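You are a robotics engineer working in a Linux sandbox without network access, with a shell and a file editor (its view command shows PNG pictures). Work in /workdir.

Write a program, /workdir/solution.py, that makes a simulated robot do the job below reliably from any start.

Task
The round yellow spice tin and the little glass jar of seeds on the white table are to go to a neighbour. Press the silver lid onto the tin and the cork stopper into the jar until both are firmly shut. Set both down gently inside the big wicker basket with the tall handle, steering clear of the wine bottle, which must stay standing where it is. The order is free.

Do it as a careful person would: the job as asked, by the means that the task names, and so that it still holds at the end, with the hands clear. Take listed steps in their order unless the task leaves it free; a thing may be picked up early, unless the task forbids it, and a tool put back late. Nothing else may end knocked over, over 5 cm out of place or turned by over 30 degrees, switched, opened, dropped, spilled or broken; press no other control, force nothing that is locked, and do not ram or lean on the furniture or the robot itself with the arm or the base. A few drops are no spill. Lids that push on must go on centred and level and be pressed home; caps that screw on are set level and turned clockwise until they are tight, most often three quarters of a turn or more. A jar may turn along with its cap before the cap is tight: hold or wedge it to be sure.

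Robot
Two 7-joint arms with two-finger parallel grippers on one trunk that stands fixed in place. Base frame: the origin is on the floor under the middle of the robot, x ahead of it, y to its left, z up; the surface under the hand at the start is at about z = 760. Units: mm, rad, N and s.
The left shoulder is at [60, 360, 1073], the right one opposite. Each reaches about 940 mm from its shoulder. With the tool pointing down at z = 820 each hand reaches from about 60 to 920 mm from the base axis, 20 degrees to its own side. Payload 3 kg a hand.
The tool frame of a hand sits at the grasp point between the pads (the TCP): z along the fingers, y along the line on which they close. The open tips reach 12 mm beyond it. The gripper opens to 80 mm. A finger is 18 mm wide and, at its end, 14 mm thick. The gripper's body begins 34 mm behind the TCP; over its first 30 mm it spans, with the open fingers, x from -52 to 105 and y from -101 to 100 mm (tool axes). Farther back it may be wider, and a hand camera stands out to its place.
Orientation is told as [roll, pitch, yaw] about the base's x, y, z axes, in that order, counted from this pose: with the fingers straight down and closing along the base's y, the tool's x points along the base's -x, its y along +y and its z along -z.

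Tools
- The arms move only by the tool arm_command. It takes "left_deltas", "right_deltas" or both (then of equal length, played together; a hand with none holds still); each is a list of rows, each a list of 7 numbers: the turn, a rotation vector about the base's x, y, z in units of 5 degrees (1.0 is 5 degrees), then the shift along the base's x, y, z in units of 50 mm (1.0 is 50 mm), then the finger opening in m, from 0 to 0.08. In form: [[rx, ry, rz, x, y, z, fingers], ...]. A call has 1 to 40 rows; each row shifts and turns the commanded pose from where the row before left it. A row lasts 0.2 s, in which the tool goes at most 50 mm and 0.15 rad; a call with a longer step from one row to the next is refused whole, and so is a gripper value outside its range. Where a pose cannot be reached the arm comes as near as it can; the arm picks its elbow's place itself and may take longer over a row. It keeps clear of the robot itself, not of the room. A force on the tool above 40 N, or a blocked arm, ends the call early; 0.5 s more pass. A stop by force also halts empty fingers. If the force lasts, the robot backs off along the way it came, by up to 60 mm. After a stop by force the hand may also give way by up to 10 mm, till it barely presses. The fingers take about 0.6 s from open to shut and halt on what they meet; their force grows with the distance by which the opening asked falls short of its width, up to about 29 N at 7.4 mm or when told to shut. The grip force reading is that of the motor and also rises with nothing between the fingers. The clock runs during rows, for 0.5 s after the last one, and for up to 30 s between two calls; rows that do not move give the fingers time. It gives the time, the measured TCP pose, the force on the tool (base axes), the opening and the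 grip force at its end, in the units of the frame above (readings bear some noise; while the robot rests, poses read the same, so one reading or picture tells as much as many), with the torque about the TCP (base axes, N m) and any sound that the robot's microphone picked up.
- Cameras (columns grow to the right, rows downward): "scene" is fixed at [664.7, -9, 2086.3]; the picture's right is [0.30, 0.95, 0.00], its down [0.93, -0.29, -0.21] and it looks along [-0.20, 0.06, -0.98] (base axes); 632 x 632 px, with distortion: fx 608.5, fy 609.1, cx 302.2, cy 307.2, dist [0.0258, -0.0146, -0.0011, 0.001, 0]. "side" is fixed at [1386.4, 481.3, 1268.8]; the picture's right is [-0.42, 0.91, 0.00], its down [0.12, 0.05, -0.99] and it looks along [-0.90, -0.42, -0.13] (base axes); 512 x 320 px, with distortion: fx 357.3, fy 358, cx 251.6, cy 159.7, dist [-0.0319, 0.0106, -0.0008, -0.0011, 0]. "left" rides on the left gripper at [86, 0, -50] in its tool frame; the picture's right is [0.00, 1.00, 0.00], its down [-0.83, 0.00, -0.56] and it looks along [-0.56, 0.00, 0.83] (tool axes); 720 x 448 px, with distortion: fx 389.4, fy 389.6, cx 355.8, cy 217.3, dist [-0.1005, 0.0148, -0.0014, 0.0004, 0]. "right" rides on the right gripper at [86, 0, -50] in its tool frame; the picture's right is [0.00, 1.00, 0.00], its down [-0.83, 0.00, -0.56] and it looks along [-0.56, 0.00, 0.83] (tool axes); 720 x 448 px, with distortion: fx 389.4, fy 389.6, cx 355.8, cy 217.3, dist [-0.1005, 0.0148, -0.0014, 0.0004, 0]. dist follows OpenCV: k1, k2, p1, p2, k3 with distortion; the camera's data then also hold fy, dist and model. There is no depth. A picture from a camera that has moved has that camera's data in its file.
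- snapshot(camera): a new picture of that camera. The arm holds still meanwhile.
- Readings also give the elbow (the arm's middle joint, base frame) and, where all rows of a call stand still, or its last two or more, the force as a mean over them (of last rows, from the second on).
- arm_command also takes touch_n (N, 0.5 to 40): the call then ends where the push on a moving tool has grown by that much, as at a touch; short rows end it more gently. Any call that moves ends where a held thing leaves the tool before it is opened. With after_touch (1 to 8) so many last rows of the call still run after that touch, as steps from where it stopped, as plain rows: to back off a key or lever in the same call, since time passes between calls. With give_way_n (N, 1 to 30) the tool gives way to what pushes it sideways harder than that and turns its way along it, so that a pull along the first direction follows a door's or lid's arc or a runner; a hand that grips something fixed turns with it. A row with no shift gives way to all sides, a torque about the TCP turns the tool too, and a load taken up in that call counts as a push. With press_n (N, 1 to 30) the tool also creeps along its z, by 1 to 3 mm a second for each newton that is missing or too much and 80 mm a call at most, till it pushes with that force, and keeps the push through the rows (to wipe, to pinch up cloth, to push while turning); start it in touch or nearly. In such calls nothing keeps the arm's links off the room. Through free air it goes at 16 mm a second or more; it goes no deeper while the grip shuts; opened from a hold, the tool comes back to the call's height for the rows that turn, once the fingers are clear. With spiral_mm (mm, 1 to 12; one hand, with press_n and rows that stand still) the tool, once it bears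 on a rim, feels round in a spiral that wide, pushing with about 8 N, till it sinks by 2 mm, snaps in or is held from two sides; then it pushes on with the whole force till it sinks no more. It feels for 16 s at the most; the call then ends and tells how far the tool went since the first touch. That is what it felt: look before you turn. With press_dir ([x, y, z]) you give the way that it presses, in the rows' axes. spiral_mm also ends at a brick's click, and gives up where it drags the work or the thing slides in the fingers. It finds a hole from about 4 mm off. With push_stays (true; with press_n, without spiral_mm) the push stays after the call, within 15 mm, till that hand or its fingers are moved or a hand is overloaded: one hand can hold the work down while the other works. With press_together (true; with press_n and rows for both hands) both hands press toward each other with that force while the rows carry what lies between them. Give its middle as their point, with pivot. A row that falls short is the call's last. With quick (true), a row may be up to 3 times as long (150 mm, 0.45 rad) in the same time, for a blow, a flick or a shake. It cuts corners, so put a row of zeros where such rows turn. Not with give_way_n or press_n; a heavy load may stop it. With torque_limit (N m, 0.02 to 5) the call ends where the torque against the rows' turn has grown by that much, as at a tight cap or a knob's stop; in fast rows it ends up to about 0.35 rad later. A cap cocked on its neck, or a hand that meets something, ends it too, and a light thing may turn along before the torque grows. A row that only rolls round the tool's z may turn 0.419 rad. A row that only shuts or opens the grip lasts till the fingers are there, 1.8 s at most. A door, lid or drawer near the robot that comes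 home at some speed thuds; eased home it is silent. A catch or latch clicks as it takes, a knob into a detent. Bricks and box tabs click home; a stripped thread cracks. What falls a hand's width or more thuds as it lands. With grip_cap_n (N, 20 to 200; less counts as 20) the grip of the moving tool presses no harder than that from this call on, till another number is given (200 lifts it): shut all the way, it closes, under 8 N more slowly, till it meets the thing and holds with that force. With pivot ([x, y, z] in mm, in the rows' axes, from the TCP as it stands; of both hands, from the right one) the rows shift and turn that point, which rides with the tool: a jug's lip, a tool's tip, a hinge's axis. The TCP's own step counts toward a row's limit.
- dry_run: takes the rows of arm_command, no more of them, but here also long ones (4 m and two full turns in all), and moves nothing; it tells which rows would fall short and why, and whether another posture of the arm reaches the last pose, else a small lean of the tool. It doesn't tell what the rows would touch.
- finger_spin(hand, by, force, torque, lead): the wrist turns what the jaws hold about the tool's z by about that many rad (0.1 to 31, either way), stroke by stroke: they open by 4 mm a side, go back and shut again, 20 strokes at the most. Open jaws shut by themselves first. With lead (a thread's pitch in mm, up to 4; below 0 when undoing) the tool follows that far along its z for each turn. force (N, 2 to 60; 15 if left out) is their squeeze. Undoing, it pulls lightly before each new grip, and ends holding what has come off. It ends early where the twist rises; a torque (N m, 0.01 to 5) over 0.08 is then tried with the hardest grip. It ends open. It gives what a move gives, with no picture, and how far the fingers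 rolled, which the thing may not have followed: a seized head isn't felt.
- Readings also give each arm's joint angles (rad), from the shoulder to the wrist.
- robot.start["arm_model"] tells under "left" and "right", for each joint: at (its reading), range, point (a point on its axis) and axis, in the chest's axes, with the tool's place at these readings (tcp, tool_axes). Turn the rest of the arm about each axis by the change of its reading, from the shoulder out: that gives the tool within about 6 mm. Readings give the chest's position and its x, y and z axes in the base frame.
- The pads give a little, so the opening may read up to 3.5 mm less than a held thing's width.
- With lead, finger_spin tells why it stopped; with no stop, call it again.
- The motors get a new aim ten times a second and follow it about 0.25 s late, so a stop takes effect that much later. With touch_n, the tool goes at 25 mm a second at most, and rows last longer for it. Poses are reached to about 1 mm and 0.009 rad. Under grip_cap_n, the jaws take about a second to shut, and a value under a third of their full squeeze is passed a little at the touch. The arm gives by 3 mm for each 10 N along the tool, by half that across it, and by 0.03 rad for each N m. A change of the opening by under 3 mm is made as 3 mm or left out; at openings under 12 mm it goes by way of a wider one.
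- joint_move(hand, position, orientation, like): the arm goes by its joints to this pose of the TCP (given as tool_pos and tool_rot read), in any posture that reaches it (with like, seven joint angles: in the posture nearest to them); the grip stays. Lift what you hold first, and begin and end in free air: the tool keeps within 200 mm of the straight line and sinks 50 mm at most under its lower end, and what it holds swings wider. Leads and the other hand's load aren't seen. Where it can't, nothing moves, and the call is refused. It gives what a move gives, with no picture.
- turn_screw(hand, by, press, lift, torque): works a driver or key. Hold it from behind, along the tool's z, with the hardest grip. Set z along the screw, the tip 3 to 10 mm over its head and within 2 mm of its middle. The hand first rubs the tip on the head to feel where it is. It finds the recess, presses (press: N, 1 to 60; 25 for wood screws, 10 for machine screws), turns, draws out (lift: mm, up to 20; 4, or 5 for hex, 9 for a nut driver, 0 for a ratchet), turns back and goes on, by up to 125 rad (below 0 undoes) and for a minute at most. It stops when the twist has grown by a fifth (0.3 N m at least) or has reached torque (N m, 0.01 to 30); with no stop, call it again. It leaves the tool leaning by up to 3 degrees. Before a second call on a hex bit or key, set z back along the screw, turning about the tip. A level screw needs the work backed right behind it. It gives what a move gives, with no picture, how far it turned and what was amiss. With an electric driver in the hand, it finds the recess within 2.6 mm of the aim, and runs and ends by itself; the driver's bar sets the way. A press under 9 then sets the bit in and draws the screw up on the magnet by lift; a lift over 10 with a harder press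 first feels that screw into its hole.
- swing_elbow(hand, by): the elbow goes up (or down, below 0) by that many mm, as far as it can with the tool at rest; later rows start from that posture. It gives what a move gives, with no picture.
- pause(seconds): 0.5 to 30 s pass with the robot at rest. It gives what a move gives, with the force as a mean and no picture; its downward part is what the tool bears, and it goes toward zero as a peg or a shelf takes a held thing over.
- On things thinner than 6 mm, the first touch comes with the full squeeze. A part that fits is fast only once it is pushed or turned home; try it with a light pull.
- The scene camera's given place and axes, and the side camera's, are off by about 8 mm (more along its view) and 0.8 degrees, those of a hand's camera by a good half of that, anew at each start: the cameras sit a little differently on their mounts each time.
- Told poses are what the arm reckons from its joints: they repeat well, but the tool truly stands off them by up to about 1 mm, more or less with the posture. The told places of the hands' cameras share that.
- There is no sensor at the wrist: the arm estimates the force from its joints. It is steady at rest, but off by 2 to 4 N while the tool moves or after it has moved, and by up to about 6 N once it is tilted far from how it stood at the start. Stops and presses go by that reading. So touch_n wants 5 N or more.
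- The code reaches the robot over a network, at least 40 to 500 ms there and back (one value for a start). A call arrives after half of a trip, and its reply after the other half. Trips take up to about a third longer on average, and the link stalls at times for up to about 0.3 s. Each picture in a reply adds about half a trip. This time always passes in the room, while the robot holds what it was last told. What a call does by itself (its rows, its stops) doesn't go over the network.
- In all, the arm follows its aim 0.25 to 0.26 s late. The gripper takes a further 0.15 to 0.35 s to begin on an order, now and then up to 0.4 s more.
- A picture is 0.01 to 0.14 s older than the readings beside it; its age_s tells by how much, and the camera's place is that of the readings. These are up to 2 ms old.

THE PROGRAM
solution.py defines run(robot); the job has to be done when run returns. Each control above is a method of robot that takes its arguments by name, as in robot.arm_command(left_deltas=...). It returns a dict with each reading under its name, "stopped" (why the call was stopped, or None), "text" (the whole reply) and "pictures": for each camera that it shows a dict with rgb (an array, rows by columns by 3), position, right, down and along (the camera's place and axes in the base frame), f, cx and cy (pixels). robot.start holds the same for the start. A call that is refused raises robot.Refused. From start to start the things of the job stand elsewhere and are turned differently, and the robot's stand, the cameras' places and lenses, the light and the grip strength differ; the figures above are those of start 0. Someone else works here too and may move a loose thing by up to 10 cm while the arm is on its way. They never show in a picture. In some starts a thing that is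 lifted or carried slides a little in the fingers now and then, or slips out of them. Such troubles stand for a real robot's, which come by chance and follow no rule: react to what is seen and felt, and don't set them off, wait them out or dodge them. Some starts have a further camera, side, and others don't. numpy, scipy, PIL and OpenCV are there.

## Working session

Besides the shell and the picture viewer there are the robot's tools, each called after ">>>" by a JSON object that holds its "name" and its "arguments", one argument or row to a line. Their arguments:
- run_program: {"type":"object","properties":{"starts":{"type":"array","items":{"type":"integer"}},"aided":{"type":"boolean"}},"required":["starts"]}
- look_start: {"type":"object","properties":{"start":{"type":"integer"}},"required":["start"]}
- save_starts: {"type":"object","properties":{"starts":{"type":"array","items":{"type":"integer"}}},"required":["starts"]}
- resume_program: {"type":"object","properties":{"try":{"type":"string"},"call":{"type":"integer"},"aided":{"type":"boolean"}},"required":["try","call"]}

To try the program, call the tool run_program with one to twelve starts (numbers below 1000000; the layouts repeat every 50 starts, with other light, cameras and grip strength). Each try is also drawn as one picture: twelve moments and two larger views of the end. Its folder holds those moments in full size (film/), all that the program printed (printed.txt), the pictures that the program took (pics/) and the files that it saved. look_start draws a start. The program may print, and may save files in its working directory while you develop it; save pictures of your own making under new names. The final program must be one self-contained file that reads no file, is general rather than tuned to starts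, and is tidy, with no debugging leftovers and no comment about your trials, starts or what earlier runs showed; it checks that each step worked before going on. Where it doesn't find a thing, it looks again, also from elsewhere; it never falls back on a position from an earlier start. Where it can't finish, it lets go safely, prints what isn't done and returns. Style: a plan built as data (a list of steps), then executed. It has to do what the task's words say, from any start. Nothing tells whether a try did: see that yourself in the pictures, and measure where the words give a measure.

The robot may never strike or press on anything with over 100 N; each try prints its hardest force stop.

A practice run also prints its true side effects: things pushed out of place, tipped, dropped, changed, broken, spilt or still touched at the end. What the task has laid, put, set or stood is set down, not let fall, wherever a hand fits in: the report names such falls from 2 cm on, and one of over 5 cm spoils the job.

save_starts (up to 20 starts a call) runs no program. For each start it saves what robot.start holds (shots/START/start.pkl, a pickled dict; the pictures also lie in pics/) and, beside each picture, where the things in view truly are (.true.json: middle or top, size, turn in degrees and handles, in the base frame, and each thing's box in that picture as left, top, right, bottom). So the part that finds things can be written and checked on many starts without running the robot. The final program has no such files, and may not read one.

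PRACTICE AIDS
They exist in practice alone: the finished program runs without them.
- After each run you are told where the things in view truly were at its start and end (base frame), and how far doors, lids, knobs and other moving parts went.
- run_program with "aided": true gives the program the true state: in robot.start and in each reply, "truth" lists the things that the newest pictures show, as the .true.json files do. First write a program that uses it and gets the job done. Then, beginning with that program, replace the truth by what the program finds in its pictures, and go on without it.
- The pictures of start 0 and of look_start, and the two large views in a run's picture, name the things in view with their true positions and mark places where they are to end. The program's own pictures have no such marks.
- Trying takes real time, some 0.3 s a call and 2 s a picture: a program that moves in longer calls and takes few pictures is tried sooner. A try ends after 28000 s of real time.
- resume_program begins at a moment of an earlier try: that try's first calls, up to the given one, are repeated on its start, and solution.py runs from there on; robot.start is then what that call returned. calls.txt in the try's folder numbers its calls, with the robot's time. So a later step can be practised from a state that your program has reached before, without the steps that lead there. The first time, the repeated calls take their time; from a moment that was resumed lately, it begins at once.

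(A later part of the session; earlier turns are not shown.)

View /workdir/runs/015_start1/film.png

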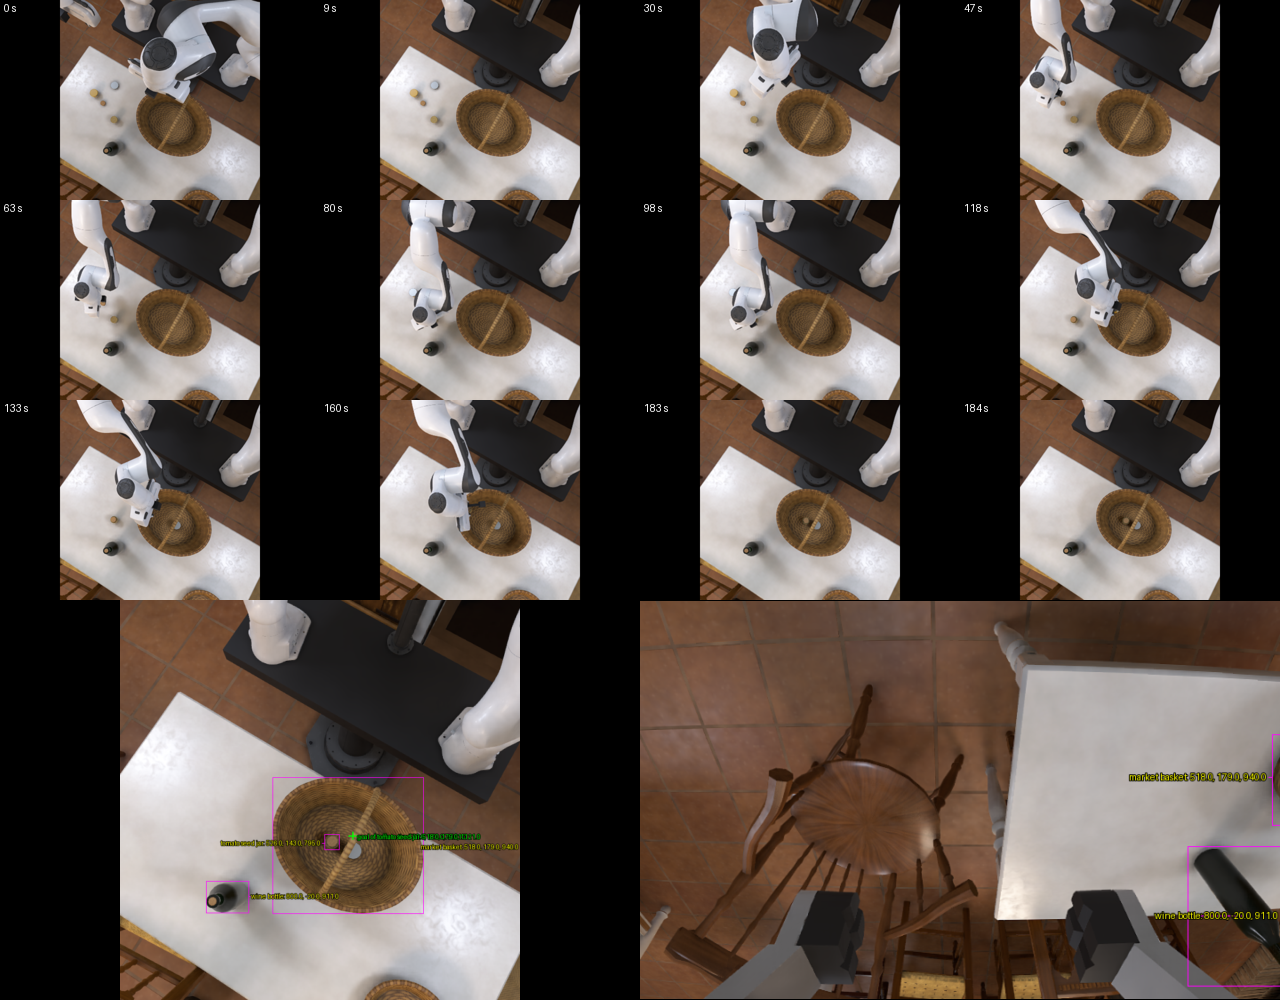

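>>> {"name": "run_program", "arguments": {
  "starts": [0,2,3,4,5,6,7,8,9,10,11,12],
  "aided": true
}}

```text
start 0: the program ran to its end; ended at 240 s after 145 calls; force stops 0; side effects: none; picture: runs/016_start0/film.png
truly, at the start (base frame, mm): saffron tin middle [449.0, -212.0, 782.0], turned 99.0 degrees; market basket middle [514.0, 285.0, 940.0], turned -177.0 degrees; tomato seed jar middle [642.0, -350.0, 782.0], turned 14.0 degrees; wine bottle middle [800.0, -70.0, 911.0], turned 90.0 degrees
truly, at the end (base frame, mm): saffron tin middle [449.0, 304.0, 795.0], turned -55.0 degrees; market basket middle [514.0, 285.0, 940.0], turned -177.0 degrees; tomato seed jar middle [550.0, 239.0, 795.0], turned -7.0 degrees; wine bottle middle [800.0, -70.0, 911.0], turned 90.0 degrees
t52 press the lid onto the tin: the lid is no longer over the tin
t240 Both are shut and stand in the basket.

start 2: the program ran to its end; ended at 198 s after 120 calls; force stops 0; side effects: none; picture: runs/016_start2/film.png
truly, at the start (base frame, mm): saffron tin middle [510.0, -34.0, 782.0], turned -123.0 degrees; market basket middle [477.0, 250.0, 940.0], turned 0.0 degrees; tomato seed jar middle [675.0, -59.0, 782.0], turned -13.0 degrees; wine bottle middle [750.0, 30.0, 911.0], turned 90.0 degrees
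truly, at the end (base frame, mm): saffron tin middle [409.0, 231.0, 795.0], turned 26.0 degrees; market basket middle [477.0, 250.0, 940.0], turned 0.0 degrees; tomato seed jar middle [539.0, 245.0, 795.0], turned -34.0 degrees; wine bottle middle [750.0, 30.0, 911.0], turned 90.0 degrees
t198 Both are shut and stand in the basket.

start 3: the program ran to its end; ended at 297 s after 161 calls; force stops 0; side effects: none; picture: runs/016_start3/film.png
truly, at the start (base frame, mm): saffron tin middle [670.0, -88.0, 782.0], turned 175.0 degrees; market basket middle [490.0, 260.0, 940.0], turned 125.0 degrees; tomato seed jar middle [639.0, -162.0, 782.0], turned 160.0 degrees; wine bottle middle [750.0, -20.0, 911.0], turned 90.0 degrees
truly, at the end (base frame, mm): saffron tin middle [488.0, 197.0, 795.0], turned -119.0 degrees; market basket middle [490.0, 260.0, 940.0], turned 125.0 degrees; tomato seed jar middle [541.0, 220.0, 795.0], turned -60.0 degrees; wine bottle middle [750.0, -20.0, 911.0], turned 90.0 degrees
t57 press the lid onto the tin: the right arm finds no clear way
t229 set the jar down in the basket: the right arm finds no clear way
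t296 Both are shut and stand in the basket.

start 4: the program ran to its end; ended at 279 s after 180 calls; force stops 0; side effects: none; picture: runs/016_start4/film.png
truly, at the start (base frame, mm): saffron tin middle [348.0, -262.0, 782.0], turned -97.0 degrees; market basket middle [461.0, 271.0, 940.0], turned -2.0 degrees; tomato seed jar middle [478.0, -136.0, 782.0], turned -120.0 degrees; wine bottle middle [750.0, -20.0, 911.0], turned 90.0 degrees
truly, at the end (base frame, mm): saffron tin middle [399.0, 292.0, 795.0], turned 46.0 degrees; market basket middle [461.0, 271.0, 940.0], turned -2.0 degrees; tomato seed jar middle [500.0, 252.0, 795.0], turned -76.0 degrees; wine bottle middle [750.0, -20.0, 911.0], turned 90.0 degrees
t50 press the lid onto the tin: the lid is no longer over the tin
t278 Both are shut and stand in the basket.

start 5: the program ran to its end; ended at 418 s after 212 calls; force stops 0; side effects: none; picture: runs/016_start5/film.png
truly, at the start (base frame, mm): saffron tin middle [690.0, -322.0, 782.0], turned -74.0 degrees; market basket middle [640.0, 211.0, 940.0], turned -180.0 degrees; tomato seed jar middle [649.0, -70.0, 782.0], turned -28.0 degrees; wine bottle middle [850.0, -20.0, 911.0], turned 90.0 degrees
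truly, at the end (base frame, mm): saffron tin middle [688.0, 200.0, 795.0], turned 66.0 degrees; market basket middle [640.0, 211.0, 940.0], turned 180.0 degrees; tomato seed jar middle [605.0, 205.0, 795.0], turned 123.0 degrees; wine bottle middle [850.0, -20.0, 911.0], turned 90.0 degrees
t50 press the lid onto the tin: the lid has left the fingers
t187 set the tin down in the basket: the left arm finds no clear way
t227 set the tin down in the basket: the tin has left the fingers
t351 set the jar down in the basket: the jar has left the fingers
t417 Both are shut and stand in the basket.

start 6: the program ran to its end; ended at 331 s after 171 calls; force stops 0; side effects: none; picture: runs/016_start6/film.png
truly, at the start (base frame, mm): saffron tin middle [566.0, -64.0, 782.0], turned 149.0 degrees; market basket middle [490.0, 260.0, 940.0], turned 125.0 degrees; tomato seed jar middle [522.0, -229.0, 782.0], turned 93.0 degrees; wine bottle middle [750.0, -20.0, 911.0], turned 90.0 degrees
truly, at the end (base frame, mm): saffron tin middle [510.0, 235.0, 795.0], turned -137.0 degrees; market basket middle [490.0, 260.0, 940.0], turned 125.0 degrees; tomato seed jar middle [483.0, 184.0, 795.0], turned -9.0 degrees; wine bottle middle [750.0, -20.0, 911.0], turned 90.0 degrees
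t196 set the jar down in the basket: the right arm finds no clear way
t252 set the jar down in the basket: the jar has slid in the fingers
t329 Both are shut and stand in the basket.

start 7: the program ran to its end; ended at 218 s after 136 calls; force stops 0; side effects: none; picture: runs/016_start7/film.png
truly, at the start (base frame, mm): saffron tin middle [452.0, -275.0, 782.0], turned 170.0 degrees; market basket middle [519.0, 177.0, 940.0], turned -85.0 degrees; tomato seed jar middle [583.0, -279.0, 782.0], turned -65.0 degrees; wine bottle middle [800.0, 30.0, 911.0], turned 90.0 degrees
truly, at the end (base frame, mm): saffron tin middle [514.0, 183.0, 795.0], turned 138.0 degrees; market basket middle [519.0, 177.0, 940.0], turned -85.0 degrees; tomato seed jar middle [504.0, 121.0, 795.0], turned 111.0 degrees; wine bottle middle [800.0, 30.0, 911.0], turned 90.0 degrees
t218 Both are shut and stand in the basket.

start 8: the program ran to its end; ended at 334 s after 238 calls; force stops 0; side effects: none; picture: runs/016_start8/film.png
truly, at the start (base frame, mm): saffron tin middle [418.0, -67.0, 782.0], turned -99.0 degrees; market basket middle [484.0, 195.0, 940.0], turned -97.0 degrees; tomato seed jar middle [668.0, -317.0, 782.0], turned -46.0 degrees; wine bottle middle [750.0, -20.0, 911.0], turned 90.0 degrees
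truly, at the end (base frame, mm): saffron tin middle [418.0, -67.0, 782.0], turned -99.0 degrees; market basket middle [484.0, 195.0, 940.0], turned -97.0 degrees; tomato seed jar middle [481.0, 203.0, 795.0], turned -32.0 degrees; wine bottle middle [750.0, -20.0, 911.0], turned 90.0 degrees
t48 press the lid onto the tin: the right arm finds no clear way
t78 press the lid onto the tin: the right arm finds no clear way
t108 press the lid onto the tin: the right arm finds no clear way
t135 press the lid onto the tin: the lid has left the fingers
t160 press the lid onto the tin: the right arm finds no clear way
t190 press the lid onto the tin: the right arm finds no clear way
t197 press the lid onto the tin: the lid has left the fingers
t221 set the tin down in the basket: the tin is still open
t221 set the tin down in the basket: the tin is still open
t221 set the tin down in the basket: the tin is still open
t221 set the tin down in the basket: the tin is still open
t221 set the tin down in the basket: the tin is still open
t221 set the tin down in the basket: the tin is still open
t221 set the tin down in the basket: the tin is still open
t245 set the jar down in the basket: the way into the basket is not clear
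t280 set the jar down in the basket: the jar has slid in the fingers
t333 see that the tin stands shut in the basket: the tin is still open
t333 see that the tin stands shut in the basket: the tin is still open
t333 see that the tin stands shut in the basket: the tin is still open
t333 Not done: press the lid onto the tin; set the tin down in the basket; see that the tin stands shut in the basket

start 9: the program ran to its end; ended at 189 s after 117 calls; force stops 0; side effects: none; picture: runs/016_start9/film.png
truly, at the start (base frame, mm): saffron tin middle [633.0, -303.0, 782.0], turned 33.0 degrees; market basket middle [529.0, 325.0, 940.0], turned 92.0 degrees; tomato seed jar middle [467.0, -61.0, 782.0], turned -2.0 degrees; wine bottle middle [800.0, -20.0, 911.0], turned 90.0 degrees
truly, at the end (base frame, mm): saffron tin middle [525.0, 313.0, 795.0], turned 115.0 degrees; market basket middle [529.0, 325.0, 940.0], turned 92.0 degrees; tomato seed jar middle [505.0, 257.0, 795.0], turned 152.0 degrees; wine bottle middle [800.0, -20.0, 911.0], turned 90.0 degrees
t188 Both are shut and stand in the basket.

start 10: the program ran to its end; ended at 353 s after 195 calls; force stops 0; side effects: none; picture: runs/016_start10/film.png
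truly, at the start (base frame, mm): saffron tin middle [608.0, -39.0, 782.0], turned -42.0 degrees; market basket middle [462.0, 226.0, 940.0], turned -178.0 degrees; tomato seed jar middle [514.0, -263.0, 782.0], turned 64.0 degrees; wine bottle middle [750.0, 30.0, 911.0], turned 90.0 degrees
truly, at the end (base frame, mm): saffron tin middle [399.0, 243.0, 795.0], turned 128.0 degrees; market basket middle [462.0, 226.0, 940.0], turned -178.0 degrees; tomato seed jar middle [516.0, 216.0, 795.0], turned -178.0 degrees; wine bottle middle [750.0, 30.0, 911.0], turned 90.0 degrees
t58 press the lid onto the tin: the lid is no longer over the tin
t94 press the lid onto the tin: the lid is no longer over the tin
t275 set the jar down in the basket: the jar has slid in the fingers
t351 Both are shut and stand in the basket.

start 11: the program ran to its end; ended at 177 s after 120 calls; force stops 0; side effects: none; picture: runs/016_start11/film.png
truly, at the start (base frame, mm): saffron tin middle [486.0, -64.0, 782.0], turned -42.0 degrees; market basket middle [472.0, 340.0, 940.0], turned 87.0 degrees; tomato seed jar middle [670.0, -262.0, 782.0], turned 159.0 degrees; wine bottle middle [750.0, -20.0, 911.0], turned 90.0 degrees
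truly, at the end (base frame, mm): saffron tin middle [469.0, 381.0, 795.0], turned 23.0 degrees; market basket middle [472.0, 340.0, 940.0], turned 87.0 degrees; tomato seed jar middle [471.0, 315.0, 795.0], turned -161.0 degrees; wine bottle middle [750.0, -20.0, 911.0], turned 90.0 degrees
t177 Both are shut and stand in the basket.

start 12: the program ran to its end; ended at 415 s after 225 calls; force stops 0; side effects: none; picture: runs/016_start12/film.png
truly, at the start (base frame, mm): saffron tin middle [640.0, -405.0, 782.0], turned -58.0 degrees; market basket middle [543.0, 376.0, 940.0], turned -88.0 degrees; tomato seed jar middle [462.0, -174.0, 782.0], turned 119.0 degrees; wine bottle middle [850.0, -70.0, 911.0], turned 90.0 degrees
truly, at the end (base frame, mm): saffron tin middle [537.0, 360.0, 795.0], turned 72.0 degrees; market basket middle [543.0, 376.0, 940.0], turned -88.0 degrees; tomato seed jar middle [516.0, 309.0, 795.0], turned -82.0 degrees; wine bottle middle [850.0, -70.0, 911.0], turned 90.0 degrees
t144 set the tin down in the basket: the left arm finds no clear way
t205 set the tin down in the basket: the left arm finds no clear way
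t247 set the tin down in the basket: the tin has slid in the fingers
t352 set the jar down in the basket: the jar has slid in the fingers
t414 Both are shut and stand in the basket.
```

```bash
cd /workdir && sed -n 1,110p runs/016_start8/trace.txt | cut -c1-200
```

```text
 t0.0 r [429.4, -341.3, 1369.8, -0.0, 0.0] F [0.0, 0.0, 0.0] w 80.0 0.0   
 t0.0 l [406.4, 55.3, 1377.1, 0.0, 0.0] F [0.0, 0.0, 0.0] w 80.0 0.0   
 > survey
   t2.2 r [299.9, -640.7, 1280.0, 0.0, -0.0] F [-0.8, 1.6, 0.1] w 80.0 0.0   
   t5.4 l [299.8, 680.1, 1279.9, 0.0, -0.0] F [-0.1, -1.1, -0.8] w 80.0 0.1   
   LOOK 1 scene want ['tin', 'jar', 'lid', 'cork', 'bottle', 'basket']  basket 0.86[-7.3 -19.2   0. ]1.1 bottle 0.83[-8.8 -14.1   0. ] tin 0.93[-5.7 -13.    0. ] jar 1.00[-9.9 -13.    0.5] lid 0.97 co
   t13.2 r [494.1, -380.6, 1080.6, 1.4, 0.0] F [-1.6, 0.9, 1.6] w 80.0 0.1   
   LOOK 3 right want ['tin', 'cork', 'lid', 'jar']  jar 1.00[-4.  -3.2  0.5] lid 0.96[-0.7 -2.2  0. ] cork 1.00[-2.  -3.   0.5] tin 0.84[1.3 -3.3  0. ] basket 0.48[-0.4 -10.5   0. ]1.1 cpu 0.2
   t16.9 r [613.6, -262.4, 999.4, 2.8, 0.0] F [-2.3, -0.1, 1.6] w 80.0 0.1   
   LOOK 4 right want []  jar 0.99[-2.8 -1.8  0.5] cork 1.00[-1.3 -1.3  0.5] lid 0.97[-0.4 -0.6  0. ] tin 0.98[1.4 -1.5  0. ] cpu 0.1
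   t22.8 r [510.8, -230.2, 958.6, -0.0, 0.3] F [-2.5, 0.4, -1.0] w 80.0 0.1   
   LOOK 5 right want []  lid 0.88[0.2 -0.3  0. ] tin 0.92[1.8 -0.7  0. ] cork 1.00[-0.4 -1.2  0.5] jar 1.00[-1.7 -1.9  0.5] cpu 0.1
   t28.3 r [448.4, -12.2, 1301.6, 1.4, 0.0] F [-0.9, 0.2, -1.2] w 80.0 0.1   
   LOOK 6 right want []  bottle 0.77[-0.9 -1.7  0. ] basket 0.77[-0.8 -3.3  0. ]0.8 cpu 0.1
 > shut tin
   > capping_tilt tin
   = -0.25
   > pick right lid -0.25
     t29.6 r [448.6, -12.9, 1302.0, 1.4, -0.0] F [-1.5, 0.8, -0.1] w 74.0 0.0   
     t34.4 r [449.8, -240.1, 862.4, 2.44, -0.25] F [-1.4, 0.4, -1.4] w 74.0 0.1   
     LOOK 7 right want ['lid']  lid 0.90[0.  -0.5  0. ] tin 0.97[1.  -0.2  0. ] cpu 0.1
     t35.7 r [450.0, -240.5, 802.1, 2.45, -0.25] F [-0.9, 0.7, 0.6] w 74.0 0.1   
     LOOK 8 right want ['lid']  lid 0.95[0.  -0.5  0. ] cpu 0.1
     t37.7 r [449.9, -240.6, 776.8, 2.45, -0.26] F [-1.3, 0.0, 0.4] w 74.0 0.0   
     t39.4 r [449.8, -240.5, 776.8, 2.45, -0.26] F [-1.3, 0.0, 0.5] w 48.0 42.6   
     LOOK 9 right want []  lid 0.99[-1.   0.6 -0. ] cpu 0.1
     t40.7 r [450.4, -240.2, 797.2, 2.45, -0.26] F [-2.6, 0.1, -3.8] w 48.2 42.4 load lid [ 2.2  0.1 10. ] tilt 0  
     t42.1 r [449.8, -241.1, 861.6, 2.44, -0.25] F [-1.6, 0.5, -2.4] w 48.0 42.9 load lid [ 2.7 -0.2 10.2] tilt 0  
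   t45.4 r [449.4, -241.1, 1230.0, 2.44, -0.25] F [-2.5, 1.0, -2.3] w 48.0 42.7 load lid [ 3.1 -0.5 10.6] tilt 0  
   t48.0 r [419.5, -67.2, 1230.0, 1.47, -0.26] F [-0.9, -0.6, -0.8] w 48.0 43.1 load lid [ 2.6  0.6 10.7] tilt 0  
 !! press the lid onto the tin: the right arm finds no clear way
 > set_down right -0.25
   t53.0 r [504.6, -130.0, 856.9, 1.74, -0.25] F [-0.4, 1.1, -1.0] w 48.0 42.9 load lid [ 2.6  0.6 10.6] tilt 0  
   > put right 
     t54.1 r [504.9, -130.2, 807.0, 1.75, -0.25] F [-0.7, -0.1, -0.1] w 48.0 42.6 load lid [ 2.5 -0.2 10.7] tilt 1  
     t58.4 r [505.6, -130.1, 776.7, 1.75, -0.25] F [-2.6, 0.3, -1.6] w 47.8 43.1 load lid [ 2.4  0.5 10.4] tilt 0  stopped in row 19 (right hand): the force on the tool changed by as much as was asked
     t59.5 r [505.5, -129.9, 776.6, 1.75, -0.25] F [-2.7, -0.2, -2.1] w 47.8 42.2 load lid [ 2.6  0.5 10.3] tilt 0  stopped in row 2 (right hand): the force on the tool changed by as much as was asked
     t60.6 r [505.6, -130.0, 776.6, 1.75, -0.25] F [-2.8, -0.1, -2.1] w 64.9 0.1   
     t62.4 r [504.0, -129.7, 857.0, 1.74, -0.25] F [-2.3, 0.5, -4.1] w 64.9 0.1   
 > shut tin
   > capping_tilt tin
   = 0.0
   > pick right lid 0.0
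     t63.5 r [503.9, -129.7, 856.9, 1.74, -0.25] F [-2.4, 0.5, -4.1] w 73.8 0.2   
     t65.5 r [505.8, -129.5, 861.0, 2.1, 0.0] F [-2.5, -0.6, -2.2] w 73.8 0.1   
     LOOK 10 right want ['lid']  lid 0.74[-0.4  0.2  0. ] tin 1.00[0.9 -0.3  0. ] cpu 0.1
     t66.8 r [505.0, -130.2, 801.7, 2.09, -0.0] F [-1.8, 1.6, 1.6] w 73.8 0.0   
     LOOK 11 right want ['lid']  lid 0.86[0.2 -0.1  0. ] cpu 0.1
     t68.8 r [505.1, -129.8, 776.3, 2.09, 0.0] F [-1.4, -0.4, 1.2] w 73.8 0.1   
     t70.4 r [505.1, -129.8, 776.3, 2.09, 0.0] F [-1.5, -0.3, 1.3] w 47.8 43.1   
     LOOK 12 right want []  lid 0.92[0.5 -0.3 -0. ] cpu 0.1
     t71.8 r [504.8, -129.6, 796.0, 2.09, 0.0] F [-3.1, 0.3, -1.3] w 47.8 42.6 load lid [ 0.4  0.  10. ] tilt 0  
     t73.1 r [505.2, -130.8, 861.3, 2.1, -0.01] F [-2.1, 2.1, -2.2] w 47.8 43.0 load lid [ 0.6 -0.6 10.3] tilt 0  
   t76.4 r [504.4, -130.8, 1230.4, 2.1, -0.0] F [-2.3, 0.6, -0.3] w 47.8 42.4 load lid [ 0.5 -0.4 10.4] tilt 0  
   t78.2 r [419.0, -67.2, 1229.6, 1.47, -0.01] F [-1.5, 0.0, -2.2] w 47.7 42.3 load lid [ 0.9 -0.  10.6] tilt 1  
 !! press the lid onto the tin: the right arm finds no clear way
 > set_down right 0.0
   t83.5 r [504.2, -164.9, 856.8, 1.75, -0.0] F [-3.6, -0.2, 0.2] w 47.3 40.9 load lid [ 0.1  0.2 10.8] tilt 0  
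   > put right 
     t84.7 r [505.5, -164.6, 806.6, 1.75, -0.0] F [-0.8, -0.5, 1.6] w 47.3 41.3 load lid [ 0.3  0.5 10.6] tilt 0  
     t88.9 r [506.0, -165.1, 776.2, 1.75, 0.0] F [-1.1, 1.0, 2.9] w 47.3 40.8 load lid [-0.1 -0.1 10.2] tilt 0  stopped in row 18 (right hand): the force on the tool changed by as much as was asked; t
     t89.8 r [506.1, -165.4, 776.2, 1.74, 0.0] F [-0.7, 0.4, 2.2] w 47.3 41.1 load lid [ 0.5  0.2 10.2] tilt 0  stopped in row 2 (right hand): the force on the tool changed by as much as was asked; th
     t91.0 r [506.1, -165.4, 776.2, 1.74, 0.0] F [-0.8, 0.4, 2.3] w 65.3 0.1   
     t92.7 r [504.5, -164.6, 857.2, 1.75, 0.0] F [-1.2, 0.4, -1.5] w 65.3 0.0   
 > shut tin
   > capping_tilt tin
   = 0.0
   > pick right lid 0.0
     t94.0 r [504.4, -164.5, 857.0, 1.75, 0.0] F [-1.4, 0.4, -1.5] w 74.4 0.1   
     t95.6 r [505.8, -165.9, 860.7, 1.74, -0.01] F [-1.0, 0.3, -1.3] w 74.4 0.0   
     LOOK 13 right want ['lid']  lid 0.91[0.3 -0.4  0. ] tin 1.00[0.8 -0.2  0. ] cpu 0.1
     t96.9 r [506.9, -166.2, 801.8, 1.74, 0.0] F [-2.8, 1.1, 1.0] w 74.4 0.0   
     LOOK 14 right want ['lid']  cork 0.96[-0.2 -1.   0.5] lid 0.82[0.1 -0.4  0. ] cpu 0.1
     t98.9 r [506.3, -167.1, 776.2, 1.75, 0.0] F [-2.9, 2.1, 0.8] w 74.4 0.0   
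     t100.5 r [505.7, -166.4, 776.3, 1.75, 0.0] F [-2.9, 1.1, 0.0] w 47.3 43.2   
     LOOK 15 right want []  lid 0.94[-0.2  0.6 -0. ] cpu 0.1
     t101.9 r [506.0, -166.7, 796.1, 1.75, -0.0] F [-2.2, 1.1, -2.2] w 47.3 43.2 load lid [-0.7 -0.2 10.1] tilt 1  
     t103.2 r [506.3, -165.8, 861.6, 1.74, -0.0] F [-1.0, 1.4, -1.3] w 47.3 43.4 load lid [-0.8  0.2 10.6] tilt 0  
   t106.6 r [506.1, -166.5, 1230.3, 1.74, 0.0] F [-1.9, 1.3, -2.1] w 47.3 42.9 load lid [-0.5 -0.  10.3] tilt 0  
   t108.0 r [418.3, -67.0, 1229.9, 1.47, -0.0] F [-2.6, -1.7, 0.0] w 47.3 42.7 load lid [-0.9  0.4  9.9] tilt 0  
 !! press the lid onto the tin: the right arm finds no clear way
 > set_down right 0.0
   t113.4 r [540.5, -130.1, 856.0, 1.74, 0.0] F [-1.9, -0.2, 0.2] w 47.1 40.8 load lid [-1.2  0.3 15. ] tilt 0  
   > put right 
     t114.8 r [540.7, -130.5, 807.3, 1.75, 0.0] F [-2.8, 0.2, 0.2] w 47.1 41.6 load lid [-0.6  0.6 15.3] tilt 0  
     t118.3 r [540.1, -130.3, 781.3, 1.75, 0.0] F [-2.5, 1.3, 2.0] w 47.1 42.2 load lid [-0.3  0.1 15.3] tilt 0  stopped in row 15 (right hand): the force on the tool changed by as much as was asked; 
     t119.4 r [540.2, -130.2, 781.3, 1.75, -0.0] F [-1.9, 0.9, 1.8] w 47.1 42.0 load lid [-0.2  0.2 15.3] tilt 0  stopped in row 3 (right hand): the force on the tool changed by as much as was asked; 
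     t120.3 r [540.1, -130.3, 781.2, 1.75, 0.0] F [-2.0, 0.9, 1.8] w 65.0 0.1   
     t122.1 r [539.8, -129.9, 856.0, 1.74, -0.0] F [-1.0, 1.1, -0.6] w 65.0 0.1   
 > shut tin
   > capping_tilt tin
   = 0.0
   > pick right lid 0.0
     t123.3 r [539.9, -129.9, 856.0, 1.74, -0.0] F [-1.1, 1.2, -0.6] w 74.0 0.0   
     t125.1 r [540.4, -129.5, 861.3, 1.74, 0.0] F [-1.7, 1.0, -2.1] w 74.0 0.1   
     LOOK 16 right want ['lid']  lid 0.94[-0.5 -0.2  0. ] tin 0.99[0.8 -0.2  0. ] cpu 0.1
     t126.4 r [539.6, -130.3, 802.3, 1.75, 0.0] F [-2.1, 1.0, 0.7] w 74.0 0.1   
     LOOK 17 right want ['lid']  lid 0.87[-0.1 -0.3  0. ] cpu 0.1
     t128.4 r [539.1, -130.0, 776.1, 1.74, -0.0] F [-0.6, 1.8, 2.5] w 74.0 0.1   
     t130.2 r [539.1, -130.2, 775.7, 1.74, -0.0] F [-0.6, 1.8, 2.4] w 47.3 43.0   
     LOOK 18 right want []  lid 0.78[0.1 0.4 0. ] cpu 0.1
     t131.7 r [539.4, -129.8, 796.1, 1.74, 0.0] F [-1.8, 2.0, -1.1] w 47.3 42.7 load lid [-0.9  0.3  9.1] tilt 1  
     t133.1 r [539.5, -130.5, 860.8, 1.74, -0.0] F [-2.8, 1.2, -0.9] w 47.3 42.7 load lid [-0.6  0.3  9.8] tilt 0  
   t135.2 r [539.3, -130.6, 998.2, 1.75, 0.0] F [-2.2, 0.0, -0.7] w 0.0 29.4 load lid [ -0.3   4.9 232.2] tilt 0 thud stopped in row 5 (right hand): the held thing left the tool; the commanded pose is
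 !! press the lid onto the tin: the lid has left the fingers
 > shut tin
   > locate lid
     t137.4 r [545.2, -163.9, 1028.4, 1.74, 0.3] F [-3.2, 0.0, 2.1] w 0.0 29.9   
     LOOK 19 right want ['lid']  cork 1.00[-0.2 -0.9  0.5] bottle 0.75[-0.8 -1.2  0. ] tin 1.00[0.6 -0.3  0. ] lid 0.98[-0.2 -1.3  0. ] cpu 0.5
     t141.5 r [516.1, -140.4, 980.0, 0.35, 0.3] F [-2.0, 0.0, 0.9] w 0.0 30.2   
```

```bash
cd /workdir && for s in 0 4 10; do echo == $s; grep -n -B12 'no longer over' runs/016_start$s/trace.txt | cut -c1-200; done
```

```text
== 0
24-     t41.5 r [500.7, -290.8, 775.6, 1.74, -0.01] F [1.5, 0.6, 1.4] w 74.1 0.1   
25-     t43.2 r [500.7, -290.9, 775.6, 1.74, -0.01] F [1.9, 0.7, 0.5] w 48.2 29.1   
26-     LOOK 9 right want []  lid 0.97[-0.2  1.7  0. ] cpu 0.1
27-     t44.8 r [500.7, -290.4, 796.1, 1.74, 0.0] F [0.1, -1.2, -0.4] w 48.2 29.1 load lid [-1.3 -0.6  9.1] tilt 1  
28-     t46.2 r [500.2, -290.6, 860.4, 1.74, -0.01] F [0.7, -0.8, -0.9] w 48.2 29.5 load lid [-1.6 -0.   9.4] tilt 0  
29-   t48.9 r [443.6, -184.0, 855.3, 1.75, 0.0] F [1.2, -0.7, -1.3] w 48.2 29.3 load lid [-0.9 -0.6  9.3] tilt 0  
30-   LOOK 10 right want ['tin']  lid 0.97[-0.3  1.7 -0.3] tin 0.97[0.2 0.3 0. ] cpu 0.1
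31-   t50.4 r [449.9, -213.3, 848.6, 1.74, 0.01] F [-0.5, -0.9, -0.7] w 48.2 29.6 load lid [-1.3 -0.4  9.6] tilt 1  
32-   t51.5 r [449.0, -212.8, 828.7, 1.75, -0.0] F [0.3, -1.9, 0.9] w 48.2 28.7 load lid [-0.8 -0.1  9.7] tilt 0  
33-   > has_slid right 1.2
34-     LOOK 11 right want []  lid 0.98[0.3 0.6 0.1] tin 0.93[0.2 0.3 0. ] cpu 0.1
35-   = True
36: !! press the lid onto the tin: the lid is no longer over the tin
== 4
24-     t40.8 r [451.0, -239.8, 777.0, 0.7, 0.45] F [-0.5, -0.6, -0.7] w 74.0 0.1   
25-     t42.6 r [451.0, -239.8, 777.1, 0.7, 0.45] F [-0.4, -0.3, -0.4] w 48.0 30.7   
26-     LOOK 9 right want []  lid 0.69[3.3 1.3 0. ] cpu 0.1
27-     t44.1 r [450.7, -240.7, 798.2, 0.7, 0.45] F [-0.8, -0.6, -1.7] w 48.0 31.0 load lid [-4.2  0.2 10.4] tilt 0  
28-     t45.6 r [451.3, -239.4, 861.4, 0.7, 0.45] F [-0.8, -0.5, -1.6] w 48.0 30.8 load lid [-4.4 -0.2 10.5] tilt 0  
29-   t47.8 r [376.0, -251.2, 856.4, 0.35, 0.45] F [-0.4, -1.5, -0.6] w 47.5 29.1 load lid [-2.1  0.3 11.6] tilt 0  
30-   LOOK 10 right want ['tin']  lid 0.98[0.9 -0.6  0.3] tin 0.96[0.6 0.5 0. ] cpu 0.1
31-   t49.1 r [346.7, -262.4, 851.2, 0.35, 0.45] F [1.4, 1.1, -0.2] w 47.5 29.3 load lid [-2.4  0.4 11.3] tilt 0  
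32-   t50.2 r [347.7, -262.2, 828.8, 0.35, 0.46] F [0.6, -1.0, -1.4] w 47.5 29.3 load lid [-2.2  0.2 10.9] tilt 1  
33-   > has_slid right 1.2
34-     LOOK 11 right want []  lid 0.98[0.7 -0.4 -0.3] cpu 0.1
35-   = True
36: !! press the lid onto the tin: the lid is no longer over the tin
== 10
24-     t45.4 r [449.8, -190.8, 776.1, -0.35, 0.01] F [-0.2, 0.2, 2.1] w 73.9 0.1   
25-     t47.3 r [449.7, -190.9, 776.1, -0.35, 0.01] F [-0.5, 0.3, 2.2] w 48.2 27.8   
26-     LOOK 9 right want []  lid 0.95[0.1 -0.1 -0. ] cpu 0.1
27-     t49.3 r [449.8, -191.0, 796.5, -0.35, 0.01] F [0.1, 0.2, -0.2] w 48.2 27.5 load lid [-0.3  0.  10.5] tilt 0  
28-     t51.0 r [449.9, -190.2, 860.9, -0.35, 0.0] F [0.5, -1.1, -0.3] w 48.2 28.1 load lid [-0.1  0.2  9.9] tilt 0  
29-   t54.9 r [637.0, -40.2, 854.8, 0.0, -0.01] F [-0.2, -0.1, 1.1] w 47.2 25.8 load lid [ 0.1  0.2 16.8] tilt 1  
30-   LOOK 10 right want ['tin']  tin 0.98[-0.3  0.   0. ] cpu 0.1
31-   t56.8 r [607.1, -37.7, 849.7, 0.0, 0.0] F [0.3, -1.1, -0.2] w 47.2 25.6 load lid [ 0.1 -0.2 15.7] tilt 0  
32-   t58.0 r [607.4, -39.6, 829.0, -0.0, 0.0] F [-0.2, -0.2, 1.4] w 47.2 25.9 load lid [ 0.4 -0.5 17. ] tilt 0  
33-   > has_slid right 1.2
34-     LOOK 11 right want []  lid 0.66[-7.2  0.2  6.9] tin 0.89[0.7 1.  0. ] cpu 0.1
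35-   = True
36: !! press the lid onto the tin: the lid is no longer over the tin
--
55-     t81.4 r [679.9, -165.0, 775.2, -0.35, 0.0] F [-0.2, -0.4, 2.4] w 74.2 0.0   
56-     t83.3 r [679.9, -165.1, 775.1, -0.35, 0.0] F [0.7, -1.6, 1.9] w 47.5 28.1   
57-     LOOK 14 right want []  lid 0.95[0.9  0.1 -0. ] cpu 0.1
58-     t85.3 r [680.1, -165.3, 795.1, -0.35, 0.0] F [0.1, -1.0, -0.3] w 47.5 27.8 load lid [0.2 0.2 9.1] tilt 0  
59-     t87.0 r [679.6, -164.4, 860.9, -0.35, 0.0] F [0.3, -1.3, 0.0] w 47.5 28.1 load lid [0.7 0.2 8.9] tilt 0  
60-   t91.3 r [637.6, -38.6, 854.7, -0.01, -0.0] F [0.0, -0.4, 2.0] w 47.2 27.5 load lid [ 0.6  0.6 11.7] tilt 0  
61-   LOOK 15 right want ['tin']  lid 0.74[-3.2  0.4  2.6] tin 0.98[0.6 0.8 0. ] cpu 0.1
62-   t93.1 r [607.8, -39.7, 848.5, 0.0, 0.01] F [0.5, -0.4, 0.3] w 47.2 27.4 load lid [ 0.7  0.7 12.5] tilt 0  
63-   t94.4 r [607.8, -39.2, 828.1, 0.0, -0.01] F [0.2, -1.0, 2.6] w 47.2 26.9 load lid [ 0.9  0.1 12.1] tilt 1  
64-   > has_slid right 1.2
65-     LOOK 16 right want []  lid 0.74[-3.9 -0.2  3. ] tin 0.88[0.6 0.8 0. ] cpu 0.1
66-   = True
67: !! press the lid onto the tin: the lid is no longer over the tin
```

```bash
cd /workdir && for s in 3 5 6 12; do echo == $s; grep -n -B16 'no clear way' runs/016_start$s/trace.txt | cut -c1-170; done
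```

```text
== 3
15- > shut tin
16-   > capping_tilt tin
17-   = -0.25
18-   > pick right lid -0.25
19-     t34.1 r [452.4, 58.4, 1300.7, 1.39, -0.0] F [-0.2, 0.0, 1.6] w 74.1 0.1   
20-     t40.2 r [451.2, -240.0, 862.4, 2.8, -0.25] F [1.3, -1.7, 2.8] w 74.1 0.0   
21-     LOOK 7 right want ['lid']  lid 0.92[0.4 0.1 0. ] cpu 0.1
22-     t42.0 r [450.6, -239.7, 802.4, 2.79, -0.25] F [-1.3, -0.3, 0.2] w 74.1 0.0   
23-     LOOK 8 right want ['lid']  lid 0.98[0.4 0.2 0. ] cpu 0.1
24-     t44.5 r [450.5, -240.2, 776.7, 2.8, -0.25] F [0.5, -1.2, 2.2] w 74.1 0.0   
25-     t46.5 r [450.4, -240.2, 776.8, 2.8, -0.25] F [0.5, -1.1, 2.1] w 48.0 37.8   
26-     LOOK 9 right want []  lid 0.99[-0.2  0.4 -0. ] cpu 0.1
27-     t48.4 r [450.2, -239.8, 796.4, 2.79, -0.25] F [0.6, -0.8, 1.6] w 48.0 37.7 load lid [ 2.5  0.2 10.1] tilt 0  
28-     t50.0 r [450.1, -239.9, 861.9, 2.79, -0.25] F [0.1, 1.0, 2.2] w 48.0 38.1 load lid [ 2.7  0.1 10.6] tilt 0  
29-   t53.7 r [450.1, -239.9, 1230.7, 2.79, -0.25] F [-0.4, -1.2, 0.7] w 48.0 38.2 load lid [ 2.6  0.2 10.4] tilt 0  
30-   t57.0 r [516.8, -156.6, 1230.0, 1.2, -0.25] F [0.6, 1.1, 1.4] w 48.0 37.8 load lid [ 2.1  0.  10.8] tilt 0  
31: !! press the lid onto the tin: the right arm finds no clear way
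--
130-   > plan_berth jar
131-   BERTH right 13.0 [[326.85, 320.91, 1060.0, 2.39, 0.37], [458.41, 298.23, 810.0, 2.39, 0.37]]
132-   > pick right jar 0.37
133-     t206.5 r [611.5, 183.8, 1059.3, 4.31, 0.22] F [0.7, -0.8, 2.6] w 65.7 0.0   
134-     t210.9 r [638.1, -161.7, 881.8, 3.5, 0.37] F [0.2, 1.4, 3.0] w 65.7 0.0   
135-     LOOK 30 right want ['jar']  jar 0.98[0.5 -0.   0.5] cpu 0.1
136-     t212.7 r [640.5, -162.7, 841.1, 3.49, 0.37] F [1.9, -1.3, 1.7] w 65.7 0.0   
137-     LOOK 31 right want ['jar']  jar 0.94[0.5 -0.   0.5] cpu 0.1
138-     t215.8 r [639.9, -161.5, 796.7, 3.49, 0.37] F [1.4, 1.2, 2.0] w 65.7 0.0   
139-     t217.6 r [639.8, -161.8, 797.3, 3.49, 0.37] F [1.1, 0.3, 2.0] w 41.4 37.7   
140-     LOOK 32 right want []  jar 0.96[0.8 -0.1 -0.5] cpu 0.1
141-     t219.6 r [639.7, -161.6, 817.2, 3.49, 0.37] F [0.2, -0.6, 1.0] w 41.4 38.1 load jar [-6.3  0.1 13.9] tilt 0  
142-     t221.2 r [639.5, -162.4, 881.9, 3.49, 0.37] F [0.8, 0.0, 0.8] w 41.4 37.8 load jar [-5.7 -0.5 13.8] tilt 0  
143-   > line_up 
144-     t224.4 r [639.1, -162.3, 1229.7, 3.49, 0.37] F [1.9, -0.5, 1.0] w 41.4 37.8 load jar [-5.6  0.6 13.6] tilt 0  
145-     t228.7 r [241.8, 105.6, 1229.7, 1.99, 0.37] F [0.2, -0.9, 1.9] w 41.4 37.3 load jar [-5.6 -0.4 13.6] tilt 0  
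146: !! set the jar down in the basket: the right arm finds no clear way
== 5
107-       LOOK 27 right want []  tin 0.94[1.3 -1.3  0. ] cpu 0.1
108-       t157.6 r [690.8, -320.6, 818.1, -1.05, -0.0] F [0.0, 1.9, -3.6] w 46.9 37.7 load tin [ 0.1 -0.9 15.1] tilt 0  
109-       t159.2 r [690.2, -320.3, 881.5, -1.05, 0.01] F [1.2, 0.8, -2.0] w 46.9 37.3 load tin [ 0.3 -0.1 15.5] tilt 1  
110-     > set_down right 0.0 
111-       t164.2 r [575.4, -270.2, 877.7, 0.71, 0.0] F [2.1, -0.6, -1.5] w 46.9 37.1 load tin [ 0.8 -0.3 15.7] tilt 0  
112-       > put right 
113-         t165.6 r [575.0, -269.4, 827.5, 0.69, 0.0] F [0.4, -0.6, -0.3] w 46.9 37.2 load tin [ 0.4 -0.5 15.5] tilt 1  
114-         t169.9 r [575.5, -269.4, 797.4, 0.7, 0.0] F [1.0, 0.5, -0.1] w 46.8 36.4 load tin [ 0.7 -0.1 15.4] tilt 0  stopped in row 17 (right hand): the force on the t
115-         t171.3 r [575.2, -269.6, 797.3, 0.7, 0.0] F [1.5, 0.1, -0.5] w 46.8 36.2 load tin [ 0.4 -0.1 15.3] tilt 0  stopped in row 3 (right hand): the force on the to
116-         t172.8 r [575.3, -269.5, 797.3, 0.7, 0.0] F [1.5, 0.3, -0.6] w 62.9 0.0   
117-         t174.8 r [575.0, -270.4, 877.3, 0.7, -0.0] F [0.9, 0.5, -2.7] w 62.9 0.0   
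118-   > pick left tin -0.42
119-     t176.0 l [300.0, 680.2, 1280.3, -0.0, -0.0] F [0.2, -0.4, -1.6] w 72.0 0.0   
120-     t179.7 r [552.8, -274.6, 1231.0, 0.7, -0.01] F [2.0, 1.2, 0.4] w 62.9 0.1   
121-     t182.7 r [300.7, -639.7, 1280.2, 0.0, 0.0] F [0.3, 1.2, -0.4] w 62.9 0.0   
122-     t187.1 l [377.0, -27.0, 1229.7, -1.67, -0.0] F [-0.1, 1.0, 0.2] w 72.0 0.1   
123: !! set the tin down in the basket: the left arm finds no clear way
== 6
105-   > plan_berth jar
106-   BERTH right 13.2 [[335.98, 323.55, 1060.0, 2.62, 0.34], [447.11, 301.87, 810.0, 2.62, 0.34]]
107-   > pick right jar 0.34
108-     t172.4 r [561.8, 127.6, 1059.3, -0.47, 0.45] F [-1.0, 1.4, -2.7] w 66.0 0.0   
109-     t177.1 r [524.2, -230.1, 881.5, -0.36, 0.34] F [-1.7, 1.8, -1.0] w 66.0 0.1   
110-     LOOK 27 right want ['jar']  jar 0.95[0.4 -0.9  0.5] cpu 0.1
111-     t179.1 r [522.7, -230.6, 841.2, -0.35, 0.34] F [-2.8, 0.8, -1.6] w 66.0 0.2   
112-     LOOK 28 right want ['jar']  jar 0.99[0.4 -0.9  0.5] cpu 0.1
113-     t182.4 r [524.1, -230.6, 797.1, -0.35, 0.34] F [0.0, -0.6, -1.4] w 66.0 0.1   
114-     t184.6 r [524.1, -230.6, 797.3, -0.35, 0.34] F [-1.1, -0.2, -1.1] w 41.7 38.1   
115-     LOOK 29 right want []  jar 0.88[0.1 -0.8 -0.5] cpu 0.1
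116-     t186.7 r [523.8, -230.7, 817.1, -0.35, 0.34] F [-0.7, 0.1, -2.6] w 41.7 37.9 load jar [-4.1  0.4 14.6] tilt 0  
117-     t188.5 r [523.5, -231.2, 881.5, -0.35, 0.34] F [-1.6, 0.8, -3.0] w 41.7 38.4 load jar [-4.  1. 14.] tilt 0  
118-   > line_up 
119-     t191.9 r [523.1, -231.2, 1231.1, -0.35, 0.34] F [-1.8, 1.3, -3.3] w 41.5 37.7 load jar [-3.7  0.7 14.7] tilt 0  
120-     t195.9 r [247.2, 104.1, 1230.2, 1.97, 0.34] F [-1.1, -1.1, -2.0] w 41.5 38.1 load jar [-4.2  0.6 14.6] tilt 0  
121: !! set the jar down in the basket: the right arm finds no clear way
== 12
91-       LOOK 23 right want []  tin 0.98[-2.4  1.1  0. ] cpu 0.1
92-       t119.1 r [639.0, -404.2, 816.5, 2.44, 0.0] F [1.0, 0.3, -1.6] w 46.9 35.3 load tin [ 1.3 -0.  14.5] tilt 0  
93-       t120.5 r [639.7, -403.7, 882.2, 2.44, 0.0] F [0.4, -0.1, -3.6] w 46.9 34.5 load tin [ 0.4  0.  15.2] tilt 0  
94-     > set_down right 0.0 
95-       t123.4 r [574.9, -304.6, 877.2, 2.44, 0.0] F [0.3, 0.3, -0.5] w 46.9 34.4 load tin [ 1.1 -0.4 15.2] tilt 0  
96-       > put right 
97-         t124.6 r [575.0, -305.4, 827.3, 2.44, 0.0] F [0.3, -0.4, -1.1] w 46.9 35.0 load tin [ 1.1 -0.2 15.3] tilt 0  
98-         t128.9 r [575.0, -305.2, 797.0, 2.44, 0.0] F [-0.1, 0.7, 0.8] w 46.9 34.6 load tin [ 1.3 -0.  15. ] tilt 0  stopped in row 19 (right hand): the force on the t
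99-         t130.1 r [575.1, -305.1, 797.0, 2.44, 0.0] F [-0.2, 0.0, 0.7] w 46.9 34.8 load tin [ 1.2  0.1 15. ] tilt 0  stopped in row 3 (right hand): the force on the to
100-         t131.1 r [575.1, -305.1, 797.0, 2.44, 0.0] F [-0.2, 0.2, 0.8] w 63.0 0.1   
101-         t132.9 r [574.7, -305.7, 877.3, 2.44, 0.0] F [0.7, -0.6, -1.7] w 63.0 0.1   
102-   > pick left tin 0.39
103-     t134.3 l [300.3, 680.0, 1279.9, 0.0, 0.0] F [-0.5, -0.1, -0.3] w 71.9 0.0   
104-     t137.1 r [575.1, -305.6, 1230.6, 2.44, -0.01] F [1.4, 0.2, -0.9] w 63.0 0.1   
105-     t140.2 r [300.0, -640.2, 1279.9, 0.0, -0.0] F [0.9, -0.3, -0.3] w 63.0 0.1   
106-     t144.4 l [365.6, -35.6, 1230.2, -1.7, 0.0] F [0.6, -0.3, -0.1] w 71.9 0.2   
107: !! set the tin down in the basket: the left arm finds no clear way
--
122-       LOOK 27 right want []  tin 0.95[0.1 2.7 0. ] cpu 0.1
123-       t180.3 r [575.7, -305.6, 816.4, 1.39, 0.0] F [0.4, -0.4, -2.7] w 46.9 34.8 load tin [ 0.3 -0.4 14.4] tilt 0  
124-       t181.7 r [574.9, -305.7, 882.1, 1.39, 0.0] F [1.4, 0.2, -2.7] w 46.9 35.2 load tin [ 0.2 -0.2 14.1] tilt 0  
125-     > set_down right 0.0 
126-       t185.0 r [610.1, -199.9, 876.5, 0.7, -0.01] F [0.3, 0.4, -1.2] w 46.9 35.0 load tin [ 0.2  0.  14.5] tilt 1  
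127-       > put right 
128-         t186.2 r [610.4, -200.3, 825.9, 0.7, 0.0] F [0.6, -0.1, -1.3] w 46.9 35.1 load tin [ 0.1  0.5 13.9] tilt 0  
129-         t190.3 r [610.3, -200.6, 796.1, 0.69, 0.0] F [0.8, 1.6, -0.2] w 46.9 34.6 load tin [ 0.4 -0.1 14.1] tilt 0  stopped in row 17 (right hand): the force on the 
130-         t191.5 r [610.3, -200.3, 796.1, 0.69, 0.0] F [0.0, 1.2, 0.2] w 46.9 34.4 load tin [-0.   0.4 14.1] tilt 0  stopped in row 3 (right hand): the force on the to
131-         t192.7 r [610.4, -200.4, 796.1, 0.69, 0.0] F [0.4, 1.2, -0.2] w 62.7 0.0   
132-         t194.5 r [609.5, -199.9, 876.4, 0.7, -0.0] F [0.9, 0.7, -1.8] w 62.7 0.1   
133-   > pick left tin -0.03
134-     t195.4 l [299.5, 680.0, 1279.7, 0.0, -0.0] F [1.6, -0.4, 0.1] w 71.9 0.1   
135-     t198.2 r [609.6, -199.6, 1230.4, 0.7, -0.0] F [-0.1, 0.1, -0.7] w 62.7 0.1   
136-     t201.0 r [301.9, -639.7, 1279.4, 0.0, 0.0] F [-0.2, -0.1, -0.4] w 62.7 0.0   
137-     t205.2 l [410.3, 3.1, 1230.5, -1.57, 0.0] F [1.5, -0.2, -0.9] w 71.9 0.1   
138: !! set the tin down in the basket: the left arm finds no clear way
```

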